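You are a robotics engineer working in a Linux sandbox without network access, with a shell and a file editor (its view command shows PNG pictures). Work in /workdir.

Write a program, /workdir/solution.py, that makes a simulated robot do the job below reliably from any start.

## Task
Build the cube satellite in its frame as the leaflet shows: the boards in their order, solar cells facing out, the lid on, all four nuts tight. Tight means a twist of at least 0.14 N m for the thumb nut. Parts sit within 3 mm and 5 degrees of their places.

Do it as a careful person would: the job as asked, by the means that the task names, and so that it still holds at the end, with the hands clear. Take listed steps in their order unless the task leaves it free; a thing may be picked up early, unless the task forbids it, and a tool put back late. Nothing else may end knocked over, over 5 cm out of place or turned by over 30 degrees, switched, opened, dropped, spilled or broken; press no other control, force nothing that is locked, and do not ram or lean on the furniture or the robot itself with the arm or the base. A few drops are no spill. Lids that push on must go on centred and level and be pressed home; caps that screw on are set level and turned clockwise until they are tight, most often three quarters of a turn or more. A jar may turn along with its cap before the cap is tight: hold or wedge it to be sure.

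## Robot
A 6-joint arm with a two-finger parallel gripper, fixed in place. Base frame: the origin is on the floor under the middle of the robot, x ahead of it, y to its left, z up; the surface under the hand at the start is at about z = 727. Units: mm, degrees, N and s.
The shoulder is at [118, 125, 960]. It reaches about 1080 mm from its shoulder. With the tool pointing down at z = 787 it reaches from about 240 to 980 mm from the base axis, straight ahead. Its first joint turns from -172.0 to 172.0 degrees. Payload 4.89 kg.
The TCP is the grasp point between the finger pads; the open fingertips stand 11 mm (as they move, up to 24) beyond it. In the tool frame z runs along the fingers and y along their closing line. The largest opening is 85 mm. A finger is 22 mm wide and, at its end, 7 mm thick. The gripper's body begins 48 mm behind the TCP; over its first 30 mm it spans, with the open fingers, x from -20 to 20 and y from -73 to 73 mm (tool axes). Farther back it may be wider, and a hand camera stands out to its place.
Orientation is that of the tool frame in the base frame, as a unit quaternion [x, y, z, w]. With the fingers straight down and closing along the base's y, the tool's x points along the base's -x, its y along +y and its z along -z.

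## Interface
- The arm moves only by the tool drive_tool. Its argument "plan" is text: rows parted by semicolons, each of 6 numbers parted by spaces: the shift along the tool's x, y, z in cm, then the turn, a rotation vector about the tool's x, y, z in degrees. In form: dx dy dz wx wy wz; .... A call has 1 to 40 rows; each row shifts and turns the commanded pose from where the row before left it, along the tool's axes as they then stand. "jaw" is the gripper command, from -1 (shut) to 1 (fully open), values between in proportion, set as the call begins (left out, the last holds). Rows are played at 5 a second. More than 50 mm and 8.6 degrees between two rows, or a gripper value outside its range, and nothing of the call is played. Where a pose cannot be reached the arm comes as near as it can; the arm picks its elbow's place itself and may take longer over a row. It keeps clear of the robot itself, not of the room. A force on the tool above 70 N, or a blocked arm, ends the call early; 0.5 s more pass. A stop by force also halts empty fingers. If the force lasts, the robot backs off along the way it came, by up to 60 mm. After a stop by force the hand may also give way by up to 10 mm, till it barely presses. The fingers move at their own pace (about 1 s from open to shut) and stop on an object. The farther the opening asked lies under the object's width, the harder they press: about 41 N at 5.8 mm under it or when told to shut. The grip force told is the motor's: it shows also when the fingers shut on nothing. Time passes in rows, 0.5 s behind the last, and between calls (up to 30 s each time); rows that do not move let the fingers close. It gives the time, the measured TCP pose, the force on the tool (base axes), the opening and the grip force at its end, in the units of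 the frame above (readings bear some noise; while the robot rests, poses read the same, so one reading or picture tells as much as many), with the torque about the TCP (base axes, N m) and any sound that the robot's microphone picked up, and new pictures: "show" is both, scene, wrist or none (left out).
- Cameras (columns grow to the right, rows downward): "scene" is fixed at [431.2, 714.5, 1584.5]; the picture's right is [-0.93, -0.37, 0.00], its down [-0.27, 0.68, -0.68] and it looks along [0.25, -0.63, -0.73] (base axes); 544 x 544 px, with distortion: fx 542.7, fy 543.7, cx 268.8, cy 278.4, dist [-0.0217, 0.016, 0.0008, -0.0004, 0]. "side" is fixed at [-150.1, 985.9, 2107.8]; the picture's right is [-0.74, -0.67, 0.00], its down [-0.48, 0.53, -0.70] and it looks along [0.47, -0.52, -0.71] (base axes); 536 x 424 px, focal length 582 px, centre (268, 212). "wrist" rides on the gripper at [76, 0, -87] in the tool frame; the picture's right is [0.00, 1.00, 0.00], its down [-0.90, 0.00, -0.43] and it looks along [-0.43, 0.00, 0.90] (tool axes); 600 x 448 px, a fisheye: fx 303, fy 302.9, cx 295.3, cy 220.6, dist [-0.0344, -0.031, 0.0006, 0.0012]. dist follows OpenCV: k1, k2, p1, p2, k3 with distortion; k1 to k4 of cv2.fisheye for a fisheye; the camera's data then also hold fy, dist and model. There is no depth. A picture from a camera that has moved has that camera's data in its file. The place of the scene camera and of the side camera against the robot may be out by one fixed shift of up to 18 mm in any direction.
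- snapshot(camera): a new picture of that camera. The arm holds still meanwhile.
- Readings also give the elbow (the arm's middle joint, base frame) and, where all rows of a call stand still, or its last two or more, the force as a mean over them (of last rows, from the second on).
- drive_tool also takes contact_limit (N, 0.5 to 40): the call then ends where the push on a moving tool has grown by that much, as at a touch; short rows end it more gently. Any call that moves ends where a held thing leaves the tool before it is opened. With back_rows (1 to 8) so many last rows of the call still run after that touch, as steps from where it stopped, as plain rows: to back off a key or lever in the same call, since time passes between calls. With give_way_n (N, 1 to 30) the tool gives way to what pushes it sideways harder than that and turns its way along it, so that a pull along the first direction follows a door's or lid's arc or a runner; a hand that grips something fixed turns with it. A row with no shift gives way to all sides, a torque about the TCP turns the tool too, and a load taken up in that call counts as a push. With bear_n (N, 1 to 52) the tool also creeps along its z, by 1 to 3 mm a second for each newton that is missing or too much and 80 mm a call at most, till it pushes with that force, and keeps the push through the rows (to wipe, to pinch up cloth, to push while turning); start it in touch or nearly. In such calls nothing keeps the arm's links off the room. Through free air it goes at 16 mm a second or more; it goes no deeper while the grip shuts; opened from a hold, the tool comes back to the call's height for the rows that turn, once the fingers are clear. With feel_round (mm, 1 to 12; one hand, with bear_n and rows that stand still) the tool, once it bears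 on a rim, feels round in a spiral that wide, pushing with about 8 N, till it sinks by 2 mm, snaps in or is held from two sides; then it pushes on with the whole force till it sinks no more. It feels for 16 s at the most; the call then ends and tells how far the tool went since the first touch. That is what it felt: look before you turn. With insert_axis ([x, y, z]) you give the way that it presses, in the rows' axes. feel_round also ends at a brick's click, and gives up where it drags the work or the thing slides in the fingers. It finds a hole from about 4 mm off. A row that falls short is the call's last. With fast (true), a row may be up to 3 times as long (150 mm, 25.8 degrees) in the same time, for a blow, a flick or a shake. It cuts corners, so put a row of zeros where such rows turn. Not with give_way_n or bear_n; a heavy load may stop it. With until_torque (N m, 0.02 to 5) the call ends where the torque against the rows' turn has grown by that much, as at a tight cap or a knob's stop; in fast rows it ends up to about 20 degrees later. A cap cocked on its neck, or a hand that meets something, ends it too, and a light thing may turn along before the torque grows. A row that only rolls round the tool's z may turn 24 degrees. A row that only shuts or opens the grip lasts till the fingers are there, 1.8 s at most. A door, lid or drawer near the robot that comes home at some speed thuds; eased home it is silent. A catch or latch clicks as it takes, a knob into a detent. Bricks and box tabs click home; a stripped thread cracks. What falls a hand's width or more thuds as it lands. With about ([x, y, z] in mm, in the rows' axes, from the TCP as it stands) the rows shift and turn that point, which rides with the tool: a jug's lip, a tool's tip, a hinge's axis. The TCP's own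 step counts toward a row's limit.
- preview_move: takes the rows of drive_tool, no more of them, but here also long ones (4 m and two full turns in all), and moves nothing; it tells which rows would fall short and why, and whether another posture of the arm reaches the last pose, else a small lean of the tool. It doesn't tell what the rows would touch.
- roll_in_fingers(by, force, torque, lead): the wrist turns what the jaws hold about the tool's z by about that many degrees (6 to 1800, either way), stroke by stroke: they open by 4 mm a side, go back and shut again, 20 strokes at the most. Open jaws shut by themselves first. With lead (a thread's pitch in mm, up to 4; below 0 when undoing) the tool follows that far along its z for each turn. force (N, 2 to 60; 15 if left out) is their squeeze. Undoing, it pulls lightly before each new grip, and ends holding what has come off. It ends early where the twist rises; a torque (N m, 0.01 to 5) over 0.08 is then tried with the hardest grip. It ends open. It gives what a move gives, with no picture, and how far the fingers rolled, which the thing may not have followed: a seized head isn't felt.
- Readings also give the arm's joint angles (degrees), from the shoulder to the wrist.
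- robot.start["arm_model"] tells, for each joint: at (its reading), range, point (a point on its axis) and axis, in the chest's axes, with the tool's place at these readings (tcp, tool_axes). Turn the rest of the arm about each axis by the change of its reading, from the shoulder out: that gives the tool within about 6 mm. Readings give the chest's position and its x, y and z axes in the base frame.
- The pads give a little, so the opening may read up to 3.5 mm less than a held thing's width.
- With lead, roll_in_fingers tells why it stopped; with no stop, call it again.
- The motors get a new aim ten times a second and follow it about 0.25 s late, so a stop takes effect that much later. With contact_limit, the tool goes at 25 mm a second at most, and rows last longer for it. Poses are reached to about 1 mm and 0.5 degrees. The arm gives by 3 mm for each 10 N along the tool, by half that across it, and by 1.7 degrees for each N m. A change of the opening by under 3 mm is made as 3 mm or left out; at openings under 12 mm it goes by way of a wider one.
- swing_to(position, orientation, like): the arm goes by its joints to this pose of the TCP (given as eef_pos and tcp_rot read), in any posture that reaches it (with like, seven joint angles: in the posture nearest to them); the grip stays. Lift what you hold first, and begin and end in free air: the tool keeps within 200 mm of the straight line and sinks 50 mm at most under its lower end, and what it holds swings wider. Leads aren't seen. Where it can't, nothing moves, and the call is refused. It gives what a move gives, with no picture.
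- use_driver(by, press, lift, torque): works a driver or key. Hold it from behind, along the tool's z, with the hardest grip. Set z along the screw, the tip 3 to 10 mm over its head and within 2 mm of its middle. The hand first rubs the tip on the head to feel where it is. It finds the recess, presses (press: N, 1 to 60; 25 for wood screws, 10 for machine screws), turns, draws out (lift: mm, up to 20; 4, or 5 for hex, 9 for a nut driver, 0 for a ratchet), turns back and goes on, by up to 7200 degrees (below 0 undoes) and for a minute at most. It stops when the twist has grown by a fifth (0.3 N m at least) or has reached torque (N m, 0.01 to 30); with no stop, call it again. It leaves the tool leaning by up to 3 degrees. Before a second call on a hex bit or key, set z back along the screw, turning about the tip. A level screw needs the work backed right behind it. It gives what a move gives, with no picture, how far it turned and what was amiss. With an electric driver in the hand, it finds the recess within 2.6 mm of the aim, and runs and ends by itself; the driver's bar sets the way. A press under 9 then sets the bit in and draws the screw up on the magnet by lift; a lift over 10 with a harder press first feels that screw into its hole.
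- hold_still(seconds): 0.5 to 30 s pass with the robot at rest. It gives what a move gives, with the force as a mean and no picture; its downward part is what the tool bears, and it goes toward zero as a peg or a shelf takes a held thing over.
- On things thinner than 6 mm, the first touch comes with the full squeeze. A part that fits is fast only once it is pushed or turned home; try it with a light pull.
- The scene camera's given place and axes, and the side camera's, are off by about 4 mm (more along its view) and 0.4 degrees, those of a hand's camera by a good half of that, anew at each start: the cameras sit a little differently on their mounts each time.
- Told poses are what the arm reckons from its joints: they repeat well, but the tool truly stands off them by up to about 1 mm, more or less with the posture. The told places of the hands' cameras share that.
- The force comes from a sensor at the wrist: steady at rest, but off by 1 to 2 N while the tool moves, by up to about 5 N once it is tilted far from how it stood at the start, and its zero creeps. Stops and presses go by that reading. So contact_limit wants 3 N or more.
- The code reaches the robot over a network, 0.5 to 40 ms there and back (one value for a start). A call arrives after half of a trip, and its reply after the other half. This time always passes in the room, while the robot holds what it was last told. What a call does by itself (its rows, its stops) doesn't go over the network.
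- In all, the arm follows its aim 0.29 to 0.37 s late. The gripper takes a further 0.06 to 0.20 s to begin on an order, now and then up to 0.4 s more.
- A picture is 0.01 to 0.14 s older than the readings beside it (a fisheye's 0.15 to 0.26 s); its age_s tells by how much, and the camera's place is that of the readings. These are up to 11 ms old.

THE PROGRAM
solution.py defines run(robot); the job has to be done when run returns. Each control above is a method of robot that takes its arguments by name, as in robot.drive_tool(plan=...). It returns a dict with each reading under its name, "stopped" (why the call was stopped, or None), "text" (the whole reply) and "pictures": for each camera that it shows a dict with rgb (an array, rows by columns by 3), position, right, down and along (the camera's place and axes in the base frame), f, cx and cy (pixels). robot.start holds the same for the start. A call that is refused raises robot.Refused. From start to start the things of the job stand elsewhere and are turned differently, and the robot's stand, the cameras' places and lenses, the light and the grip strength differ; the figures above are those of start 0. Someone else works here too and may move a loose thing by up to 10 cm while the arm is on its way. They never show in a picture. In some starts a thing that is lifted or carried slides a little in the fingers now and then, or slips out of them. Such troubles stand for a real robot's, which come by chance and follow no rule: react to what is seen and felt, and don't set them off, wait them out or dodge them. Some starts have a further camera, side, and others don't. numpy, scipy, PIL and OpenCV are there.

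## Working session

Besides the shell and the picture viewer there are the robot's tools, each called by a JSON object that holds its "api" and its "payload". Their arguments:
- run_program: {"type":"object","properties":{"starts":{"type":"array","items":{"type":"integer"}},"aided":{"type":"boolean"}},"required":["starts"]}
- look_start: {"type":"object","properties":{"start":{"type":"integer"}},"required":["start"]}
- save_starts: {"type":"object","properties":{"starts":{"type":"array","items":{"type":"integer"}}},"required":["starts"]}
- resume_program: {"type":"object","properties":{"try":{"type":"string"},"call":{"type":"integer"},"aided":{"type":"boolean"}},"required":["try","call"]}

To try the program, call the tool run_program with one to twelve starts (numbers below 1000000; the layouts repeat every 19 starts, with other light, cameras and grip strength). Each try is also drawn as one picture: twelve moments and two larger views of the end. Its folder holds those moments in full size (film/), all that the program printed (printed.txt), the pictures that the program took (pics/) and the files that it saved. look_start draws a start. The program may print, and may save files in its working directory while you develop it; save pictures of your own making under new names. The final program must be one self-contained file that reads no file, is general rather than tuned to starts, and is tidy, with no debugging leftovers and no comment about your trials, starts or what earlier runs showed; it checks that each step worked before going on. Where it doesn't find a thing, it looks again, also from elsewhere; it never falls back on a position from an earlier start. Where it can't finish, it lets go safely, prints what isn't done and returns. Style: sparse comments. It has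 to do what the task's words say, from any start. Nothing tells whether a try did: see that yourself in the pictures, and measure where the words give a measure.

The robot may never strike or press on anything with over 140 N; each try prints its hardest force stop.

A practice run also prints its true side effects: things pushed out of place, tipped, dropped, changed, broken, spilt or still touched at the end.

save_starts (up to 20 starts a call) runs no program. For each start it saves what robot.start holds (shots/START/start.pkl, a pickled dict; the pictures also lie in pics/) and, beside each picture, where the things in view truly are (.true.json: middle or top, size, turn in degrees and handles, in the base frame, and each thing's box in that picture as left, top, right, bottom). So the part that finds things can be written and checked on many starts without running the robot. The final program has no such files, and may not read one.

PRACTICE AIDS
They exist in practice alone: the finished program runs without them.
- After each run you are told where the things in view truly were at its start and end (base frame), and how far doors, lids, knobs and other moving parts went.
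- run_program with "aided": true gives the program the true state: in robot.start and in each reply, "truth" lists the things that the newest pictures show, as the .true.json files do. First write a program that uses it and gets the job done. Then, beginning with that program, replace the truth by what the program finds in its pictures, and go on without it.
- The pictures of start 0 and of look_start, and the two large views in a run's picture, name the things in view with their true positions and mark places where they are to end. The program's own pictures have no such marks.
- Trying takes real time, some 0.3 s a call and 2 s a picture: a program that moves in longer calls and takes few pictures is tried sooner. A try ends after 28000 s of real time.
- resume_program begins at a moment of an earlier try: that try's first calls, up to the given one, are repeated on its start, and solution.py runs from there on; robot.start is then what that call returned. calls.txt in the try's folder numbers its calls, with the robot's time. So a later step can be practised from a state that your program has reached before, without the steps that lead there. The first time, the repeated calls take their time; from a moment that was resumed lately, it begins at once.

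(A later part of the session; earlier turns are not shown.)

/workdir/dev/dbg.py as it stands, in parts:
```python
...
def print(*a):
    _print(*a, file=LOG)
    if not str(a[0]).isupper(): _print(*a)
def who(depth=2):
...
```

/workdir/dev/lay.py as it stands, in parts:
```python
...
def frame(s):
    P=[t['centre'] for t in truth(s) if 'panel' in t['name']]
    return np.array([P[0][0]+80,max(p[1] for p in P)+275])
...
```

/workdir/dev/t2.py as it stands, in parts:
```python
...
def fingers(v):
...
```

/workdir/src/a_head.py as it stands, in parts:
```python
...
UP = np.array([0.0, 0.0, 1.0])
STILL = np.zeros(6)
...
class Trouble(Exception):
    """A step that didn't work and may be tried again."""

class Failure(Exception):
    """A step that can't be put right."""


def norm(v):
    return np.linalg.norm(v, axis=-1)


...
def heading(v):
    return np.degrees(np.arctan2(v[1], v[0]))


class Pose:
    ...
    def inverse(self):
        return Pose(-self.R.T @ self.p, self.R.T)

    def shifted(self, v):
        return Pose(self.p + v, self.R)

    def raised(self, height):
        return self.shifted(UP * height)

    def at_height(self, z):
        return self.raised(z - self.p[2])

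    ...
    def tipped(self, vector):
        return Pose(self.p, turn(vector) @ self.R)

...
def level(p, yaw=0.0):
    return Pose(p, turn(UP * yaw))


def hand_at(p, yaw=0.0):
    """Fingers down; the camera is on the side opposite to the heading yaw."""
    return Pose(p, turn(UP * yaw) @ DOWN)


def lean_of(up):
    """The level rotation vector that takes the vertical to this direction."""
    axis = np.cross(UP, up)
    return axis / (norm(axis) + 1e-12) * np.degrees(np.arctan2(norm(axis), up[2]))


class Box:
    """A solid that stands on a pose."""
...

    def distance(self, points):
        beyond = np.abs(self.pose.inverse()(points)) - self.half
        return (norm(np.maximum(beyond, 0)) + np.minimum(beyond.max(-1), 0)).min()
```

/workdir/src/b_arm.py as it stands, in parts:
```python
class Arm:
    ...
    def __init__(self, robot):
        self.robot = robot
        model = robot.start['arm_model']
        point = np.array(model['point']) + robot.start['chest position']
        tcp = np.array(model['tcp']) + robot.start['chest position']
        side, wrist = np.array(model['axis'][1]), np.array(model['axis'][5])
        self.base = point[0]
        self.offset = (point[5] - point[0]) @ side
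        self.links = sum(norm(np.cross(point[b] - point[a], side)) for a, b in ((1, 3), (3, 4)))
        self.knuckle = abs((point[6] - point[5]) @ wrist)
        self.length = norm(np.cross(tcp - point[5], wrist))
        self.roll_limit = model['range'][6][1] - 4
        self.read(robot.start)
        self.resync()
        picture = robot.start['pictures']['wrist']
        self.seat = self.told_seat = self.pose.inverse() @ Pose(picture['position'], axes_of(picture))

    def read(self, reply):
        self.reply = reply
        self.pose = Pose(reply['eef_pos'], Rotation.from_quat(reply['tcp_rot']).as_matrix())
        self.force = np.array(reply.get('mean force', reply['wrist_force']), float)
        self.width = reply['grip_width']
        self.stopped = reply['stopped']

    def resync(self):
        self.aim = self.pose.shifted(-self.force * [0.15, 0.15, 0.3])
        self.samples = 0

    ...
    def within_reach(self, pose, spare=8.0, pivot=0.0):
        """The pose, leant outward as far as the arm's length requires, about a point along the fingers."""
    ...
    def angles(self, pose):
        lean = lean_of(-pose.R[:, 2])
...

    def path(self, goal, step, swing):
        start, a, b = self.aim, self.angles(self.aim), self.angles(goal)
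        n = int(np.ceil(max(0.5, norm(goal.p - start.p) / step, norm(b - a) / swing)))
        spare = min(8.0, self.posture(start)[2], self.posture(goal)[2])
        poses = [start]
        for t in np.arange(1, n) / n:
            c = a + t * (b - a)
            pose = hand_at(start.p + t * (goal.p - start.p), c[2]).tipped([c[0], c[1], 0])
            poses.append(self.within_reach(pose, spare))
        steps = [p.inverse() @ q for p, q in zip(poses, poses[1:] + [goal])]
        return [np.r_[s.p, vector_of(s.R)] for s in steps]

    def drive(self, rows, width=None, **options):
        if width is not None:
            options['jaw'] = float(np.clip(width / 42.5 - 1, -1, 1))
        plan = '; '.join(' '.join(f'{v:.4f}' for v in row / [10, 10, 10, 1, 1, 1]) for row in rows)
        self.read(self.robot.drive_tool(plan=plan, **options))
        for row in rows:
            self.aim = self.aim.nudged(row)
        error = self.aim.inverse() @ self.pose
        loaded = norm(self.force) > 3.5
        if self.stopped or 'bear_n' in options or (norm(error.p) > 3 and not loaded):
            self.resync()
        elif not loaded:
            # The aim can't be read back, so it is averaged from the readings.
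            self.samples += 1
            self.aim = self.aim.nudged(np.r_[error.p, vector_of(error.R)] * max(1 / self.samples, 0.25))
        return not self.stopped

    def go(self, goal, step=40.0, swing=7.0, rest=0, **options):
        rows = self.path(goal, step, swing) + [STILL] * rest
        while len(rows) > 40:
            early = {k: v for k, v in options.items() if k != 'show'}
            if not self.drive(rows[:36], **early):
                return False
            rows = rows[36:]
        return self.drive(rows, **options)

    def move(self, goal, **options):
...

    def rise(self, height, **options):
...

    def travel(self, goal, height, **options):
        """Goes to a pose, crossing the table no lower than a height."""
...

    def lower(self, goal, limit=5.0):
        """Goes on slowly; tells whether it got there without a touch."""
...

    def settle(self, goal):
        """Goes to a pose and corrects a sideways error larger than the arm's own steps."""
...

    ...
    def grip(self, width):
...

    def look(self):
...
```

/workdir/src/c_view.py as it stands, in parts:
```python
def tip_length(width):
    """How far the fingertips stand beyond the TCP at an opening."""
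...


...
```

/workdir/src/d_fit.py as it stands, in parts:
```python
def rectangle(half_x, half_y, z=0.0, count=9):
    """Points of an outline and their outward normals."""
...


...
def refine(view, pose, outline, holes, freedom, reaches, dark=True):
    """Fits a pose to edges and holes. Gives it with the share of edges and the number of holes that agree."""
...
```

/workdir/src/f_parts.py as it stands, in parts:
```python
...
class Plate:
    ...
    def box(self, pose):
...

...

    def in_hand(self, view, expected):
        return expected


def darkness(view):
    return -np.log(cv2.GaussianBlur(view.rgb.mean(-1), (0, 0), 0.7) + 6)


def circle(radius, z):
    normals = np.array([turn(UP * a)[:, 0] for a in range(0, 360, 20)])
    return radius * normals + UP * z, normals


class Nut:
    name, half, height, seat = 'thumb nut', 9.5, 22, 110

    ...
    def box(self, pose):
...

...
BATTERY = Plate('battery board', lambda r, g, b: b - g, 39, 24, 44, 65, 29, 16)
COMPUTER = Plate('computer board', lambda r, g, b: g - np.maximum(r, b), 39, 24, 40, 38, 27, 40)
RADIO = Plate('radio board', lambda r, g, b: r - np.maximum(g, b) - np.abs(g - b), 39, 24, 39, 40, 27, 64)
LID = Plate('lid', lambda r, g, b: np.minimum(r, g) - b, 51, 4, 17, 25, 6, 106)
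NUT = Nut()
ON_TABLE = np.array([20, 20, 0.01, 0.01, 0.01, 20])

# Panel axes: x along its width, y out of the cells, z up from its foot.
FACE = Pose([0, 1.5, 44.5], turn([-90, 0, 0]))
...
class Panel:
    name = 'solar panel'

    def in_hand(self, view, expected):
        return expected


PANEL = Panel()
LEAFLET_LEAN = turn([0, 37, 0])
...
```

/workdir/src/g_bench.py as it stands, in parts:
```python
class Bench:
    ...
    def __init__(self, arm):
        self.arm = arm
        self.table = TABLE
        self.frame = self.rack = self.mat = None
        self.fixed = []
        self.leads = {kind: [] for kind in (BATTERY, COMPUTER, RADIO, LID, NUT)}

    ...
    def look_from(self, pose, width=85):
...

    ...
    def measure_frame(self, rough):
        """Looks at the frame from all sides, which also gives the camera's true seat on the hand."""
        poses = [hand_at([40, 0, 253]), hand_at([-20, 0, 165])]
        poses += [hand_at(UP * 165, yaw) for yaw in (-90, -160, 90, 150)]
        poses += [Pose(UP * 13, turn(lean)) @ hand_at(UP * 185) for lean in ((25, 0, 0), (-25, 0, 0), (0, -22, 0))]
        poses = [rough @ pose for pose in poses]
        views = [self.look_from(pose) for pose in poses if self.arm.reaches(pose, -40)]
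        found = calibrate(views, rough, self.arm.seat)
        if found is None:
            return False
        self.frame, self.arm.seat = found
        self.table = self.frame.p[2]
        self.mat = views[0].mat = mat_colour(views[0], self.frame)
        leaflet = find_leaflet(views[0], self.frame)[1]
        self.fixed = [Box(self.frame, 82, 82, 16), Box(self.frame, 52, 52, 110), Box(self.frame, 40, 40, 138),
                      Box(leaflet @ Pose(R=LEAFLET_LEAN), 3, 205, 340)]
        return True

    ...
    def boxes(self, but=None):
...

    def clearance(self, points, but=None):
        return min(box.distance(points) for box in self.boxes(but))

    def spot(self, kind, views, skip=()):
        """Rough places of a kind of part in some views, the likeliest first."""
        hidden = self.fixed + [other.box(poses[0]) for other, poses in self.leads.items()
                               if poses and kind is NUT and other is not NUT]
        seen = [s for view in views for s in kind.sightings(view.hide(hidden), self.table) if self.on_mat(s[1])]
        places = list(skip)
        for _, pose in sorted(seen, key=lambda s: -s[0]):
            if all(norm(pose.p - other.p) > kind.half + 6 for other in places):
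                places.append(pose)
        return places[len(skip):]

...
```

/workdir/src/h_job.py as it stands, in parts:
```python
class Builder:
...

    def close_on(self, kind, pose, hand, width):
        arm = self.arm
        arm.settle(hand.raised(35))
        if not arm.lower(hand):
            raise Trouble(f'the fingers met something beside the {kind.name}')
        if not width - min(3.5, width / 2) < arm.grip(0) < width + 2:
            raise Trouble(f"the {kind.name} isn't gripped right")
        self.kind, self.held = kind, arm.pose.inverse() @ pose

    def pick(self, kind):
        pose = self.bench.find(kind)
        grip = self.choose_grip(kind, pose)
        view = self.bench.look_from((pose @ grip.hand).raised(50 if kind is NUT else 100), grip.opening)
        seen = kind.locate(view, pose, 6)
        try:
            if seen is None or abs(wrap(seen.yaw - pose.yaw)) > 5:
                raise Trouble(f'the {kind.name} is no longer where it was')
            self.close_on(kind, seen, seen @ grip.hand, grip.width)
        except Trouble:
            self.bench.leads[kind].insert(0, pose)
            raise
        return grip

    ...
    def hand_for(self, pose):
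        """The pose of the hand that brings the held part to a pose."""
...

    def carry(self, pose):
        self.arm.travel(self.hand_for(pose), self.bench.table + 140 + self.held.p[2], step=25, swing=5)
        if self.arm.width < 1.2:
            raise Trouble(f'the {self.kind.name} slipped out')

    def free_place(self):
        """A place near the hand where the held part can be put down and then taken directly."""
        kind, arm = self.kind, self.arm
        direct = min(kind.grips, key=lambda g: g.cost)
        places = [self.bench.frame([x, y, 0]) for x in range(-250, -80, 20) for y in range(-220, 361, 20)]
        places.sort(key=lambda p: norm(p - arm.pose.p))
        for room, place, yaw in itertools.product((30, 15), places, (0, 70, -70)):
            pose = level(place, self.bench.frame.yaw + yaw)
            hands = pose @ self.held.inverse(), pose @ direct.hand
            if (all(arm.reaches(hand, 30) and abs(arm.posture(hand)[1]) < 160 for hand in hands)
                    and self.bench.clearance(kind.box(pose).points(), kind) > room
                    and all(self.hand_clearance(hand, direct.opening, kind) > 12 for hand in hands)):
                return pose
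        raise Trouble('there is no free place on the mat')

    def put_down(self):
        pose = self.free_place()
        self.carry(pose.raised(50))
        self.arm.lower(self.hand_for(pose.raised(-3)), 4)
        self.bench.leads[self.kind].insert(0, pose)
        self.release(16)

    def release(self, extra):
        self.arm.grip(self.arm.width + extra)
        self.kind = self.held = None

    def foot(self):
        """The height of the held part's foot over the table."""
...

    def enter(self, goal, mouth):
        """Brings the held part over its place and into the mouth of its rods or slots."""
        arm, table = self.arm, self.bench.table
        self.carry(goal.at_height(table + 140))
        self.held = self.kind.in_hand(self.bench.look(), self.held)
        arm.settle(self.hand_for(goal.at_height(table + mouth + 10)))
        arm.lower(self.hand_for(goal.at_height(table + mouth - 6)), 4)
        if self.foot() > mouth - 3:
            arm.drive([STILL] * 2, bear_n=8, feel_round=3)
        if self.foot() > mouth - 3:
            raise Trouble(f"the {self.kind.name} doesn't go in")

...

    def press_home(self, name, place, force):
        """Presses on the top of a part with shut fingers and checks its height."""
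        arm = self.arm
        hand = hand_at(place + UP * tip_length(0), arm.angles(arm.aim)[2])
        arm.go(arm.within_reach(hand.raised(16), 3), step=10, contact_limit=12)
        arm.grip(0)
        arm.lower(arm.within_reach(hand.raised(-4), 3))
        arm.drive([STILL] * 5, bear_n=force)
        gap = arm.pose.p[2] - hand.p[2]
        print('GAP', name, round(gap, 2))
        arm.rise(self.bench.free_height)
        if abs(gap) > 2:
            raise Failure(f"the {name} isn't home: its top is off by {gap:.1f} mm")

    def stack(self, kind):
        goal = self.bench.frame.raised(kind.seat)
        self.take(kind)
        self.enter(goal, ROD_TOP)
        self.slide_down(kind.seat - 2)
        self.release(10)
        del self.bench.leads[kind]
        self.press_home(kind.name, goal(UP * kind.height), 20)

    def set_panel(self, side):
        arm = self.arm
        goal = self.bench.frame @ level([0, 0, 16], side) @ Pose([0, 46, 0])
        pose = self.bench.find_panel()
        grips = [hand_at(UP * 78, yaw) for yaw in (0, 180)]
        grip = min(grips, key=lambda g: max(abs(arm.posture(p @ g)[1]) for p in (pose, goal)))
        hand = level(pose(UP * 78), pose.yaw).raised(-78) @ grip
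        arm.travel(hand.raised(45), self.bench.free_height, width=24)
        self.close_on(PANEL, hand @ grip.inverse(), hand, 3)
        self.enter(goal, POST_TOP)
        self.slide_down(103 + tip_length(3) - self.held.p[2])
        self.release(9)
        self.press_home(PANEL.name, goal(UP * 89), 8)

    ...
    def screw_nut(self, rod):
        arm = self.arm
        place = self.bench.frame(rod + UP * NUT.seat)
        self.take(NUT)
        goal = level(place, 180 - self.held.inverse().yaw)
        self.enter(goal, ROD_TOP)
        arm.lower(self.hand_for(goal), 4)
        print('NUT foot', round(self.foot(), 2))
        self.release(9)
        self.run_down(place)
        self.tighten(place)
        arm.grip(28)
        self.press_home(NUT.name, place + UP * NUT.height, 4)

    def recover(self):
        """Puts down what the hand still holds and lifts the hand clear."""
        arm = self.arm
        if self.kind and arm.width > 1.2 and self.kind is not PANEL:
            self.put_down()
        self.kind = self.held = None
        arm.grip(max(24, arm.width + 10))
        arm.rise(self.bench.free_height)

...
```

```bash
cd /workdir && python3 - <<'EOF'
p='src/f_parts.py'; s=open(p).read()
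s=s.replace('''    def in_hand(self, view, expected):
        return expected


def darkness''','''    def in_hand(self, view, expected):
        """Where the held part sits in the tool's axes, or None if it isn't made out."""
        points, normals = rectangle(self.half, self.half, self.top, 22)
        front = points[:, 0] < (-18 if self is BATTERY else 12)
        fits = [refine(view, (view.tool @ expected).raised(-sag), (points[front], normals[front]), self.holes[[1, 3]],
                       IN_FINGERS, (3, 2, 1.2), self is not LID) for sag in (0, 3, 6, 10)]
        pose, share, holes = max(fits, key=lambda fit: fit[1] + 0.2 * fit[2])
        if share + 0.2 * holes < 0.75:
            return None
        pose = view.tool.inverse() @ pose
        slide = pose.p - expected.p
        return pose if slide[2] > 1.2 or abs(slide[0]) > 1.2 else expected


def darkness''')
s=s.replace("ON_TABLE = np.array([20, 20, 0.01, 0.01, 0.01, 20])\n","ON_TABLE = np.array([20, 20, 0.01, 0.01, 0.01, 20])\nIN_FINGERS = np.array([6, 0.2, 8, 0.03, 8, 0.2])\n")
s=s.replace('''
    def in_hand(self, view, expected):
        return expected
''','')
s=s.replace("    name = 'solar panel'\n","    name, half, height = 'solar panel', 43, 89\n")
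open(p,'w').write(s)

p='src/a_head.py'; s=open(p).read()
s=s.replace('''class Failure(''','''class Slipped(Trouble):
    """A part left the fingers."""


class Failure(''')
s=s.replace('''    def distance(self, points):
        beyond = np.abs(self.pose.inverse()(points)) - self.half
        return (norm(np.maximum(beyond, 0)) + np.minimum(beyond.max(-1), 0)).min()
''','''    def distances(self, points):
        beyond = np.abs(self.pose.inverse()(points)) - self.half
        return norm(np.maximum(beyond, 0)) + np.minimum(beyond.max(-1), 0)
''')
open(p,'w').write(s)

p='src/b_arm.py'; s=open(p).read()
s=s.replace('''        return not self.stopped

    def go(''','''        if self.holding and (self.width < 1.2 or 'left the tool' in (self.stopped or '')):
            self.holding = False
            raise Slipped('a part slipped out of the fingers')
        return not self.stopped

    def go(''')
s=s.replace("        self.read(robot.start)\n","        self.holding = False\n        self.read(robot.start)\n")
s=s.replace("def go(self, goal, step=40.0, swing=7.0,","def go(self, goal, step=40.0, swing=8.0,")
open(p,'w').write(s)

p='src/g_bench.py'; s=open(p).read()
s=s.replace("return min(box.distance(points) for box in self.boxes(but))","return min(box.distances(points).min() for box in self.boxes(but))")
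s=s.replace('''    def spot(self''','''    def height_over(self, place, radius, but=None):
        """How high things stand within a radius of a place."""
        levels = np.arange(0, 141, 5)
        column = np.array([*place[:2], self.table]) + UP * levels[:, None]
        return max([box.points()[:, 2].max() - self.table for box in self.boxes(but)
                    if box is not self.leaflet and box.distances(column).min() < radius], default=0)

    def spot(self''')
s=s.replace('''        self.fixed = [Box(self.frame, 82, 82, 16), Box(self.frame, 52, 52, 110), Box(self.frame, 40, 40, 138),
                      Box(leaflet @ Pose(R=LEAFLET_LEAN), 3, 205, 340)]
''','''        self.leaflet = Box(leaflet @ Pose(R=LEAFLET_LEAN), 3, 205, 340)
        self.fixed = [Box(self.frame, 82, 82, 16), Box(self.frame, 52, 52, 110), Box(self.frame, 40, 40, 132), self.leaflet]
''').replace("self.frame = self.rack = self.mat = None","self.frame = self.rack = self.leaflet = self.mat = None")
open(p,'w').write(s)

p='src/h_job.py'; s=open(p).read()
s=s.replace('''    def close_on(self, kind, pose, hand, width):
        arm = self.arm
        arm.settle(hand.raised(35))''','''    def close_on(self, kind, pose, grip, width):
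        arm = self.arm
        hand = pose @ grip
        arm.settle(hand.raised(35))''')
s=s.replace('''        self.kind, self.held = kind, arm.pose.inverse() @ pose
''','''        # The pads square the part up; only its place along them depends on where the hand stood.
        missed = (arm.pose.inverse() @ hand).p * [1, 0, 1]
        self.kind, self.held, arm.holding = kind, grip.inverse().shifted(missed), True
''')
s=s.replace("self.close_on(kind, seen, seen @ grip.hand, grip.width)","self.close_on(kind, seen, grip.hand, grip.width)")
s=s.replace('''        hand = level(pose(UP * 78), pose.yaw).raised(-78) @ grip
        arm.travel(hand.raised(45), self.bench.free_height, width=24)
        self.close_on(PANEL, hand @ grip.inverse(), hand, 3)
''','''        pose = level(pose(UP * 78), pose.yaw).raised(-78)
        arm.travel((pose @ grip).raised(45), self.bench.free_height, width=24)
        self.close_on(PANEL, pose, grip, 3)
''')
a=s.index('    def carry('); b=s.index('    def free_place(')
s=s[:a]+'''    def carry(self, pose):
        """Brings the held part to a pose, no higher on the way than it has to be."""
        arm, bench = self.arm, self.bench
        start, goal = arm.pose @ self.held, self.hand_for(pose)
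        t = np.linspace(0, 1, 21)
        places = start.p + t[:, None] * (pose.p - start.p)
        heights = np.array([max(bench.height_over(p, 75, self.kind) + 10, bench.height_over(p, 110, self.kind) - 80, 20)
                            for p in places]) + bench.table + self.held.p[2]
        heights[[0, -1]] = np.maximum(heights[[0, -1]], [arm.aim.p[2], goal.p[2]])
        arm.rise(heights[0], step=25)
        first, a, b, i = arm.aim, arm.angles(arm.aim), arm.angles(goal), 0
        while i < len(t) - 1:
            i += 1 + np.argmax((heights[i + 1:] - heights[i]) / (t[i + 1:] - t[i]) + 1e-3 * t[i + 1:])
            hand = leaning(first.p + t[i] * (goal.p - first.p), a + t[i] * (b - a))
            arm.move(arm.within_reach(hand.at_height(heights[i]), 3), step=25)
        if heights[-1] > goal.p[2] + 1:
            arm.move(goal, step=25)

'''+s[b:]
s=s.replace("self.carry(pose.raised(50))","self.carry(pose.raised(20))")
s=s.replace('''        self.arm.grip(self.arm.width + extra)
        self.kind''','''        self.arm.holding = False
        self.arm.grip(self.arm.width + extra)
        self.kind''')
a=s.index('    def enter('); b=s.index('    def press_home(')
s=s[:a]+'''    def engaged(self):
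        """Whether the held part resists a small push to both sides."""
        forces = []
        for shift in (2, -4, 2):
            self.arm.drive([np.array([0, shift, 0, 0, 0, 0]), STILL, STILL])
            forces.append(self.arm.force @ self.arm.pose.R[:, 1])
        print('PUSH', np.round(forces, 1))
        return forces[1] - forces[0] > 4

    def enter(self, goal, mouth):
        """Brings the held part over its place and into the mouth of its rods or slots."""
        arm, kind, table = self.arm, self.kind, self.bench.table
        over = goal.at_height(table + 142)
        self.carry(over)
        for reach in (2.5, 4, 5):
            if isinstance(kind, Plate):
                held = kind.in_hand(self.bench.look(), self.held)
                if held is None:
                    raise Trouble(f"the {kind.name} doesn't sit right in the fingers")
                self.held = held
            else:
                self.bench.look()
            arm.settle(self.hand_for(over))
            if not arm.lower(self.hand_for(goal.at_height(table + mouth - 6)), 4):
                arm.drive([STILL] * 2, bear_n=8, feel_round=reach)
            off = goal.inverse() @ arm.pose @ self.held
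            print('ENTER', kind.name, off.p.round(1), round(off.yaw, 1), round(self.foot(), 1))
            if abs(off.p[1]) < 2.2 and abs(off.yaw) < 2.5 and self.engaged():
                return
            arm.rise(self.hand_for(over).p[2], step=10)
        raise Trouble(f"the {kind.name} doesn't go in")

    def slide_down(self, goal):
        """Lowers the held part on its rods or in its slots, easing off where it rubs."""
        arm = self.arm
        for _ in range(4):
            arm.resync()
            part = arm.aim.shifted(arm.force * [0.15, 0.15, 0]) @ self.held
            if arm.lower(self.hand_for(level(part.p, part.yaw).at_height(goal.p[2])), 10):
                return
            gap = (arm.pose @ self.held).p[2] - goal.p[2]
            if gap < 4:
                return
        if gap > 14:
            raise Trouble(f'the {self.kind.name} jams')

'''+s[b:]
s=s.replace("self.slide_down(kind.seat - 2)","self.slide_down(goal.raised(-2))")
s=s.replace("self.slide_down(103 + tip_length(3) - self.held.p[2])","self.slide_down(goal.at_height(self.bench.table + 103 + tip_length(3) - self.held.p[2]))")
s=s.replace("        print('NUT foot', round(self.foot(), 2))\n","        print('NUTFOOT', round(self.foot(), 2))\n")
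s=s.replace("        if self.kind and arm.width > 1.2 and self.kind is not PANEL:\n            self.put_down()\n        self.kind = self.held = None\n",
"        if arm.holding and self.kind is not PANEL:\n            self.put_down()\n        elif self.kind in self.bench.leads:\n            self.bench.leads[self.kind].insert(0, level(arm.pose.p).at_height(self.bench.table))\n        self.kind = self.held = None\n        arm.holding = False\n")
open(p,'w').write(s)

p='src/a_head.py'; s=open(p).read()
s=s.replace('''def lean_of(''','''def leaning(p, angles):
    """A hand's pose from its lean about x and y and its heading."""
    return hand_at(p, angles[2]).tipped([angles[0], angles[1], 0])


def lean_of(''')
open(p,'w').write(s)
p='src/b_arm.py'; s=open(p).read()
s=s.replace('''        poses = [start]
        for t in np.arange(1, n) / n:
            c = a + t * (b - a)
            pose = hand_at(start.p + t * (goal.p - start.p), c[2]).tipped([c[0], c[1], 0])
            poses.append(self.within_reach(pose, spare))
''','''        poses = [start] + [self.within_reach(leaning(start.p + t * (goal.p - start.p), a + t * (b - a)), spare)
                           for t in np.arange(1, n) / n]
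''')
open(p,'w').write(s)
EOF
cat > dev/stats.py <<'EOF'

# survey of what happens: no nut turning, a dropped part is photographed and its step skipped
Builder.run_down = Builder.tighten = lambda *a: None
_ph = Builder.press_home
def _press(self, name, place, force):
    if name == NUT.name: return self.arm.rise(self.bench.free_height + 15)
    _ph(self, name, place, force)
Builder.press_home = _press
def photograph(self, place, name):
    a = self.arm; a.holding = False; self.kind = self.held = None
    for yaw in (0, 100, -100):
        v = self.bench.look_from(hand_at([*place[:2], self.bench.table + 200], yaw))
    T = [t for t in a.reply['truth'] if name in t['name'] and norm(np.array(t['centre'][:2]) - place[:2]) < 200]
    print('FELL', name, 'pic', N[0], [((t['centre'] - self.bench.frame.p).round(), t['yaw'], t['tilt']) for t in T])
    return T
def _attempt(self, step, *args):
    for left in range(3):
        try:
            return step(*args)
        except Slipped:
            kind = self.kind; p = self.arm.pose.p
            print('SLIP', kind.name, 'at', (p - self.bench.frame.p).round(), 'foot', round(self.foot()))
            photograph(self, p, kind.name)
            if kind in (BATTERY, COMPUTER, RADIO, LID):
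                self.bench.leads[kind].insert(0, level(p).at_height(self.bench.table))
            else: return
        except (Trouble, Failure) as e:
            print('TROUBLE', e)
            if 'was found' in str(e) or isinstance(e, Failure): return
            self.recover()
Builder.attempt = _attempt
EOF
sed -i "s/if not str(a\[0\]).isupper(): _print(\*a)/if not str(a[0]).isupper() or a[0] in ('SLIP', 'FELL', 'TROUBLE'): _print(*a)/" dev/dbg.py; dev/build.sh dev/stats.py
```

```text
1174 solution.py
```

{"api": "run_program", "payload": {"starts": [0,3,4,5,6,7], "aided": true}}

```text
start 0: the program ran to its end; ended at 658 s after 414 calls; force stops 0; side effects: none; picture: runs/019_start0/film.png
truly, at the start (base frame, mm): battery board middle [793.0, 205.0, 749.0], turned 92.0 degrees; computer board middle [755.0, 470.0, 747.0], turned -34.0 degrees; radio board middle [597.0, 307.0, 746.0], turned -148.0 degrees; solar panel middle [735.0, -205.0, 776.0], turned -180.0 degrees; solar panel middle [735.0, -251.0, 776.0], turned -180.0 degrees; solar panel middle [735.0, -299.0, 776.0], turned 180.0 degrees; solar panel middle [735.0, -345.0, 776.0], turned -180.0 degrees; antenna lid middle [610.0, -39.0, 735.0], turned -123.0 degrees; thumb nut middle [739.0, 305.0, 738.0], turned 60.0 degrees; thumb nut middle [630.0, 96.0, 738.0], turned 106.0 degrees; thumb nut middle [636.0, 210.0, 738.0], turned -179.0 degrees; thumb nut middle [784.0, -90.0, 738.0], turned -90.0 degrees
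truly, at the end (base frame, mm): battery board middle [815.0, 70.0, 765.0], turned -90.0 degrees; computer board middle [815.0, 70.0, 787.0], turned -90.0 degrees; radio board middle [815.0, 70.0, 810.0], turned -90.0 degrees; solar panel middle [861.0, 70.0, 787.0], turned 90.0 degrees; solar panel middle [815.0, 116.0, 787.0], turned 180.0 degrees; solar panel middle [722.0, -115.0, 728.0], turned -144.0 degrees; solar panel middle [735.0, -345.0, 776.0], turned -180.0 degrees; antenna lid middle [815.0, 70.0, 841.0], turned -90.0 degrees; thumb nut middle [785.0, 94.0, 853.0], turned 78.0 degrees; thumb nut middle [634.0, -24.0, 737.0], turned 48.0 degrees; thumb nut middle [607.0, 186.0, 737.0], turned -104.0 degrees; thumb nut middle [845.0, 40.0, 853.0], turned -90.0 degrees; leaflet middle [1008.0, 77.0, 860.0], turned -87.0 degrees
SLIP battery board at [-21. 135. 100.] foot 52
FELL battery board pic 22 [(array([-34., 161.,  22.]), 144.0, 0)]
TROUBLE the radio board isn't gripped right
SLIP solar panel at [ -81. -370.  173.] foot 95
FELL solar panel pic 60 [(array([ -80., -370.,   49.]), -180.0, 3), (array([ -80., -415.,   49.]), -180.0, 1)]
SLIP solar panel at [ -61. -164.  213.] foot 135
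FELL solar panel pic 67 [(array([46.,  0., 60.]), 90.0, 0), (array([ -93., -185.,    1.]), -144.0, 90)]
SLIP thumb nut at [-86.  92. 177.] foot 142
FELL thumb nut pic 75 [(array([-76., 235.,  11.]), 60.0, 0), (array([-185.,   26.,   11.]), 106.0, 0), (array([-208.,  116.,   10.]), -104.0, 90)]
SLIP thumb nut at [-37. -22. 176.] foot 141
FELL thumb nut pic 80 [(array([-181.,  -94.,   10.]), 48.0, 90), (array([ -31., -160.,   11.]), -90.0, 0)]
The satellite is built.

start 3: the program ran to its end; ended at 943 s after 624 calls; force stops 0; side effects: none; picture: runs/019_start3/film.png
truly, at the start (base frame, mm): battery board middle [973.0, 321.0, 749.0], turned -38.0 degrees; computer board middle [843.0, 372.0, 747.0], turned 96.0 degrees; radio board middle [615.0, 247.0, 746.0], turned 130.0 degrees; solar panel middle [785.0, -205.0, 776.0], turned -180.0 degrees; solar panel middle [785.0, -251.0, 776.0], turned -180.0 degrees; solar panel middle [785.0, -299.0, 776.0], turned 180.0 degrees; solar panel middle [785.0, -345.0, 776.0], turned -180.0 degrees; antenna lid middle [664.0, -57.0, 735.0], turned -7.0 degrees; thumb nut middle [713.0, 293.0, 738.0], turned 143.0 degrees; thumb nut middle [894.0, 210.0, 738.0], turned -119.0 degrees; thumb nut middle [706.0, 164.0, 738.0], turned 147.0 degrees; thumb nut middle [787.0, 190.0, 738.0], turned 145.0 degrees
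truly, at the end (base frame, mm): battery board middle [865.0, 71.0, 765.0], turned -90.0 degrees; computer board middle [864.0, 70.0, 787.0], turned -90.0 degrees; radio board middle [865.0, 69.0, 810.0], turned -90.0 degrees; solar panel middle [912.0, 71.0, 787.0], turned 90.0 degrees; solar panel middle [865.0, 117.0, 787.0], turned 180.0 degrees; solar panel middle [865.0, 24.0, 787.0], turned 0.0 degrees; solar panel middle [890.0, -66.0, 728.0], turned -19.0 degrees; antenna lid middle [865.0, 70.0, 841.0], turned -90.0 degrees; thumb nut middle [895.0, 100.0, 853.0], turned 141.0 degrees; thumb nut middle [835.0, 94.0, 853.0], turned -119.0 degrees; thumb nut middle [835.0, 46.0, 853.0], turned 147.0 degrees; thumb nut middle [895.0, 40.0, 853.0], turned -169.0 degrees; leaflet middle [1075.0, -43.0, 860.0], turned -93.0 degrees
TROUBLE the solar panel doesn't go in
TROUBLE the solar panel jams
TROUBLE no solar panel was found
TROUBLE no solar panel was found
The satellite is built.

start 4: the program ran to its end; ended at 901 s after 615 calls; force stops 0; side effects: none; picture: runs/019_start4/film.png
truly, at the start (base frame, mm): battery board middle [838.0, 143.0, 749.0], turned -177.0 degrees; computer board middle [924.0, 312.0, 747.0], turned -19.0 degrees; radio board middle [759.0, 251.0, 746.0], turned -69.0 degrees; solar panel middle [735.0, -255.0, 776.0], turned 180.0 degrees; solar panel middle [735.0, -301.0, 776.0], turned 180.0 degrees; solar panel middle [735.0, -349.0, 776.0], turned 180.0 degrees; solar panel middle [735.0, -395.0, 776.0], turned 180.0 degrees; antenna lid middle [618.0, -99.0, 735.0], turned -150.0 degrees; thumb nut middle [687.0, 365.0, 738.0], turned -95.0 degrees; thumb nut middle [567.0, 59.0,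 738.0], turned 138.0 degrees; thumb nut middle [590.0, 269.0, 738.0], turned 69.0 degrees; thumb nut middle [663.0, 93.0, 738.0], turned -6.0 degrees
truly, at the end (base frame, mm): battery board middle [815.0, 19.0, 765.0], turned -90.0 degrees; computer board middle [816.0, 19.0, 787.0], turned -90.0 degrees; radio board middle [816.0, 19.0, 810.0], turned -90.0 degrees; solar panel middle [861.0, 19.0, 787.0], turned 90.0 degrees; solar panel middle [815.0, 66.0, 787.0], turned -180.0 degrees; solar panel middle [752.0, 170.0, 728.0], turned -167.0 degrees; solar panel middle [817.0, 164.0, 731.0], turned -147.0 degrees; antenna lid middle [815.0, 19.0, 841.0], turned -90.0 degrees; thumb nut middle [785.0, 44.0, 853.0], turned -96.0 degrees; thumb nut middle [845.0, -10.0, 853.0], turned 137.0 degrees; thumb nut middle [845.0, 50.0, 853.0], turned 70.0 degrees; thumb nut middle [785.0, -4.0, 853.0], turned -69.0 degrees; leaflet middle [1018.0, 14.0, 860.0], turned -90.0 degrees
TROUBLE the solar panel doesn't go in
TROUBLE the solar panel jams
TROUBLE the solar panel jams
TROUBLE no solar panel was found
TROUBLE no solar panel was found
The satellite is built.

start 5: the program ran to its end; ended at 877 s after 600 calls; force stops 0; side effects: none; picture: runs/019_start5/film.png
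truly, at the start (base frame, mm): battery board middle [599.0, 84.0, 749.0], turned 44.0 degrees; computer board middle [785.0, 256.0, 747.0], turned 109.0 degrees; radio board middle [775.0, 123.0, 746.0], turned -157.0 degrees; solar panel middle [685.0, -305.0, 776.0], turned 180.0 degrees; solar panel middle [685.0, -351.0, 776.0], turned 180.0 degrees; solar panel middle [685.0, -399.0, 776.0], turned 180.0 degrees; solar panel middle [685.0, -445.0, 776.0], turned 180.0 degrees; antenna lid middle [765.0, -191.0, 735.0], turned 104.0 degrees; thumb nut middle [667.0, -169.0, 738.0], turned -105.0 degrees; thumb nut middle [495.0, 199.0, 738.0], turned 18.0 degrees; thumb nut middle [619.0, -49.0, 738.0], turned -124.0 degrees; thumb nut middle [478.0, -111.0, 738.0], turned -41.0 degrees
truly, at the end (base frame, mm): battery board middle [765.0, -31.0, 765.0], turned -90.0 degrees; computer board middle [765.0, -30.0, 787.0], turned -90.0 degrees; radio board middle [766.0, -30.0, 810.0], turned -90.0 degrees; solar panel middle [812.0, -31.0, 787.0], turned 90.0 degrees; solar panel middle [765.0, 16.0, 787.0], turned 180.0 degrees; solar panel middle [765.0, -76.0, 787.0], turned 0.0 degrees; solar panel middle [832.0, -134.0, 742.0], turned -13.0 degrees; antenna lid middle [765.0, -31.0, 841.0], turned -90.0 degrees; thumb nut middle [735.0, -6.0, 853.0], turned -106.0 degrees; thumb nut middle [735.0, -54.0, 853.0], turned 17.0 degrees; thumb nut middle [795.0, -60.0, 853.0], turned -125.0 degrees; thumb nut middle [795.0, 0.0, 853.0], turned -43.0 degrees; leaflet middle [974.0, 54.0, 860.0], turned -89.0 degrees
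TROUBLE the solar panel doesn't go in
TROUBLE the solar panel jams
TROUBLE no solar panel was found
TROUBLE no solar panel was found
The satellite is built.

start 6: the program ran to its end; ended at 892 s after 627 calls; force stops 0; side effects: none; picture: runs/019_start6/film.png
truly, at the start (base frame, mm): battery board middle [680.0, -124.0, 749.0], turned -100.0 degrees; computer board middle [921.0, 87.0, 747.0], turned 110.0 degrees; radio board middle [731.0, 139.0, 746.0], turned -101.0 degrees; solar panel middle [835.0, -355.0, 776.0], turned -180.0 degrees; solar panel middle [835.0, -401.0, 776.0], turned -180.0 degrees; solar panel middle [835.0, -449.0, 776.0], turned 180.0 degrees; solar panel middle [835.0, -495.0, 776.0], turned -180.0 degrees; antenna lid middle [849.0, -243.0, 735.0], turned 87.0 degrees; thumb nut middle [836.0, 92.0, 738.0], turned -21.0 degrees; thumb nut middle [785.0, -128.0, 738.0], turned -163.0 degrees; thumb nut middle [785.0, 24.0, 738.0], turned -92.0 degrees; thumb nut middle [900.0, 213.0, 738.0], turned -6.0 degrees
truly, at the end (base frame, mm): battery board middle [915.0, -80.0, 765.0], turned -90.0 degrees; computer board middle [915.0, -80.0, 787.0], turned -90.0 degrees; radio board middle [915.0, -80.0, 810.0], turned -89.0 degrees; solar panel middle [1006.0, 202.0, 770.0], turned -7.0 degrees; solar panel middle [957.0, -269.0, 728.0], turned 4.0 degrees; solar panel middle [962.0, -80.0, 787.0], turned 90.0 degrees; solar panel middle [915.0, -33.0, 787.0], turned 180.0 degrees; antenna lid middle [915.0, -81.0, 841.0], turned -90.0 degrees; thumb nut middle [885.0, -56.0, 853.0], turned -20.0 degrees; thumb nut middle [945.0, -50.0, 853.0], turned -163.0 degrees; thumb nut middle [885.0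, -104.0, 853.0], turned -92.0 degrees; thumb nut middle [945.0, -110.0, 853.0], turned -7.0 degrees; leaflet middle [1112.0, -156.0, 860.0], turned -91.0 degrees
TROUBLE the solar panel doesn't go in
TROUBLE the solar panel doesn't go in
TROUBLE the solar panel doesn't go in
TROUBLE no solar panel was found
TROUBLE no solar panel was found
The satellite is built.

start 7: the program ran to its end; ended at 626 s after 412 calls; force stops 0; side effects: none; picture: runs/019_start7/film.png
truly, at the start (base frame, mm): battery board middle [895.0, 144.0, 749.0], turned 7.0 degrees; computer board middle [695.0, 219.0, 747.0], turned 82.0 degrees; radio board middle [613.0, -144.0, 746.0], turned 103.0 degrees; solar panel middle [785.0, -355.0, 776.0], turned -180.0 degrees; solar panel middle [785.0, -401.0, 776.0], turned -180.0 degrees; solar panel middle [785.0, -449.0, 776.0], turned 180.0 degrees; solar panel middle [785.0, -495.0, 776.0], turned -180.0 degrees; antenna lid middle [693.0, 37.0, 735.0], turned -41.0 degrees; thumb nut middle [933.0, 67.0, 738.0], turned -42.0 degrees; thumb nut middle [729.0, -256.0, 738.0], turned -93.0 degrees; thumb nut middle [733.0, -186.0, 738.0], turned -21.0 degrees; thumb nut middle [821.0, -238.0, 738.0], turned 122.0 degrees
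truly, at the end (base frame, mm): battery board middle [866.0, -80.0, 765.0], turned -90.0 degrees; computer board middle [865.0, -80.0, 787.0], turned -90.0 degrees; radio board middle [866.0, -80.0, 810.0], turned -90.0 degrees; solar panel middle [912.0, -80.0, 787.0], turned 90.0 degrees; solar panel middle [865.0, -34.0, 787.0], turned 180.0 degrees; solar panel middle [865.0, -127.0, 787.0], turned 0.0 degrees; solar panel middle [818.0, -80.0, 787.0], turned -90.0 degrees; antenna lid middle [864.0, -81.0, 841.0], turned -90.0 degrees; thumb nut middle [863.0, 30.0, 738.0], turned -135.0 degrees; thumb nut middle [842.0, -168.0, 738.0], turned -80.0 degrees; thumb nut middle [895.0, -50.0, 853.0], turned -20.0 degrees; thumb nut middle [835.0, -104.0, 853.0], turned 123.0 degrees; leaflet middle [1092.0, -192.0, 860.0], turned -97.0 degrees
TROUBLE the solar panel doesn't go in
SLIP solar panel at [ -81. -370.  176.] foot 98
FELL solar panel pic 43 [(array([ -75., -370.,   49.]), -180.0, 3), (array([ -80., -415.,   49.]), -180.0, 1)]
SLIP thumb nut at [ 13. -44. 176.] foot 142
FELL thumb nut pic 69 [(array([ 68., 147.,  11.]), -42.0, 0), (array([-23., -88.,  11.]), -80.0, 4), (array([ 30.,  30., 126.]), -20.0, 0), (array([-30., -24., 126.]), 123.0, 0)]
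SLIP thumb nut at [ 30. 100. 176.] foot 142
FELL thumb nut pic 74 [(array([ -2., 110.,  11.]), -135.0, 180), (array([-23., -88.,  11.]), -80.0, 4), (array([ 30.,  30., 126.]), -20.0, 0), (array([-30., -24., 126.]), 123.0, 0)]
The satellite is built.
```

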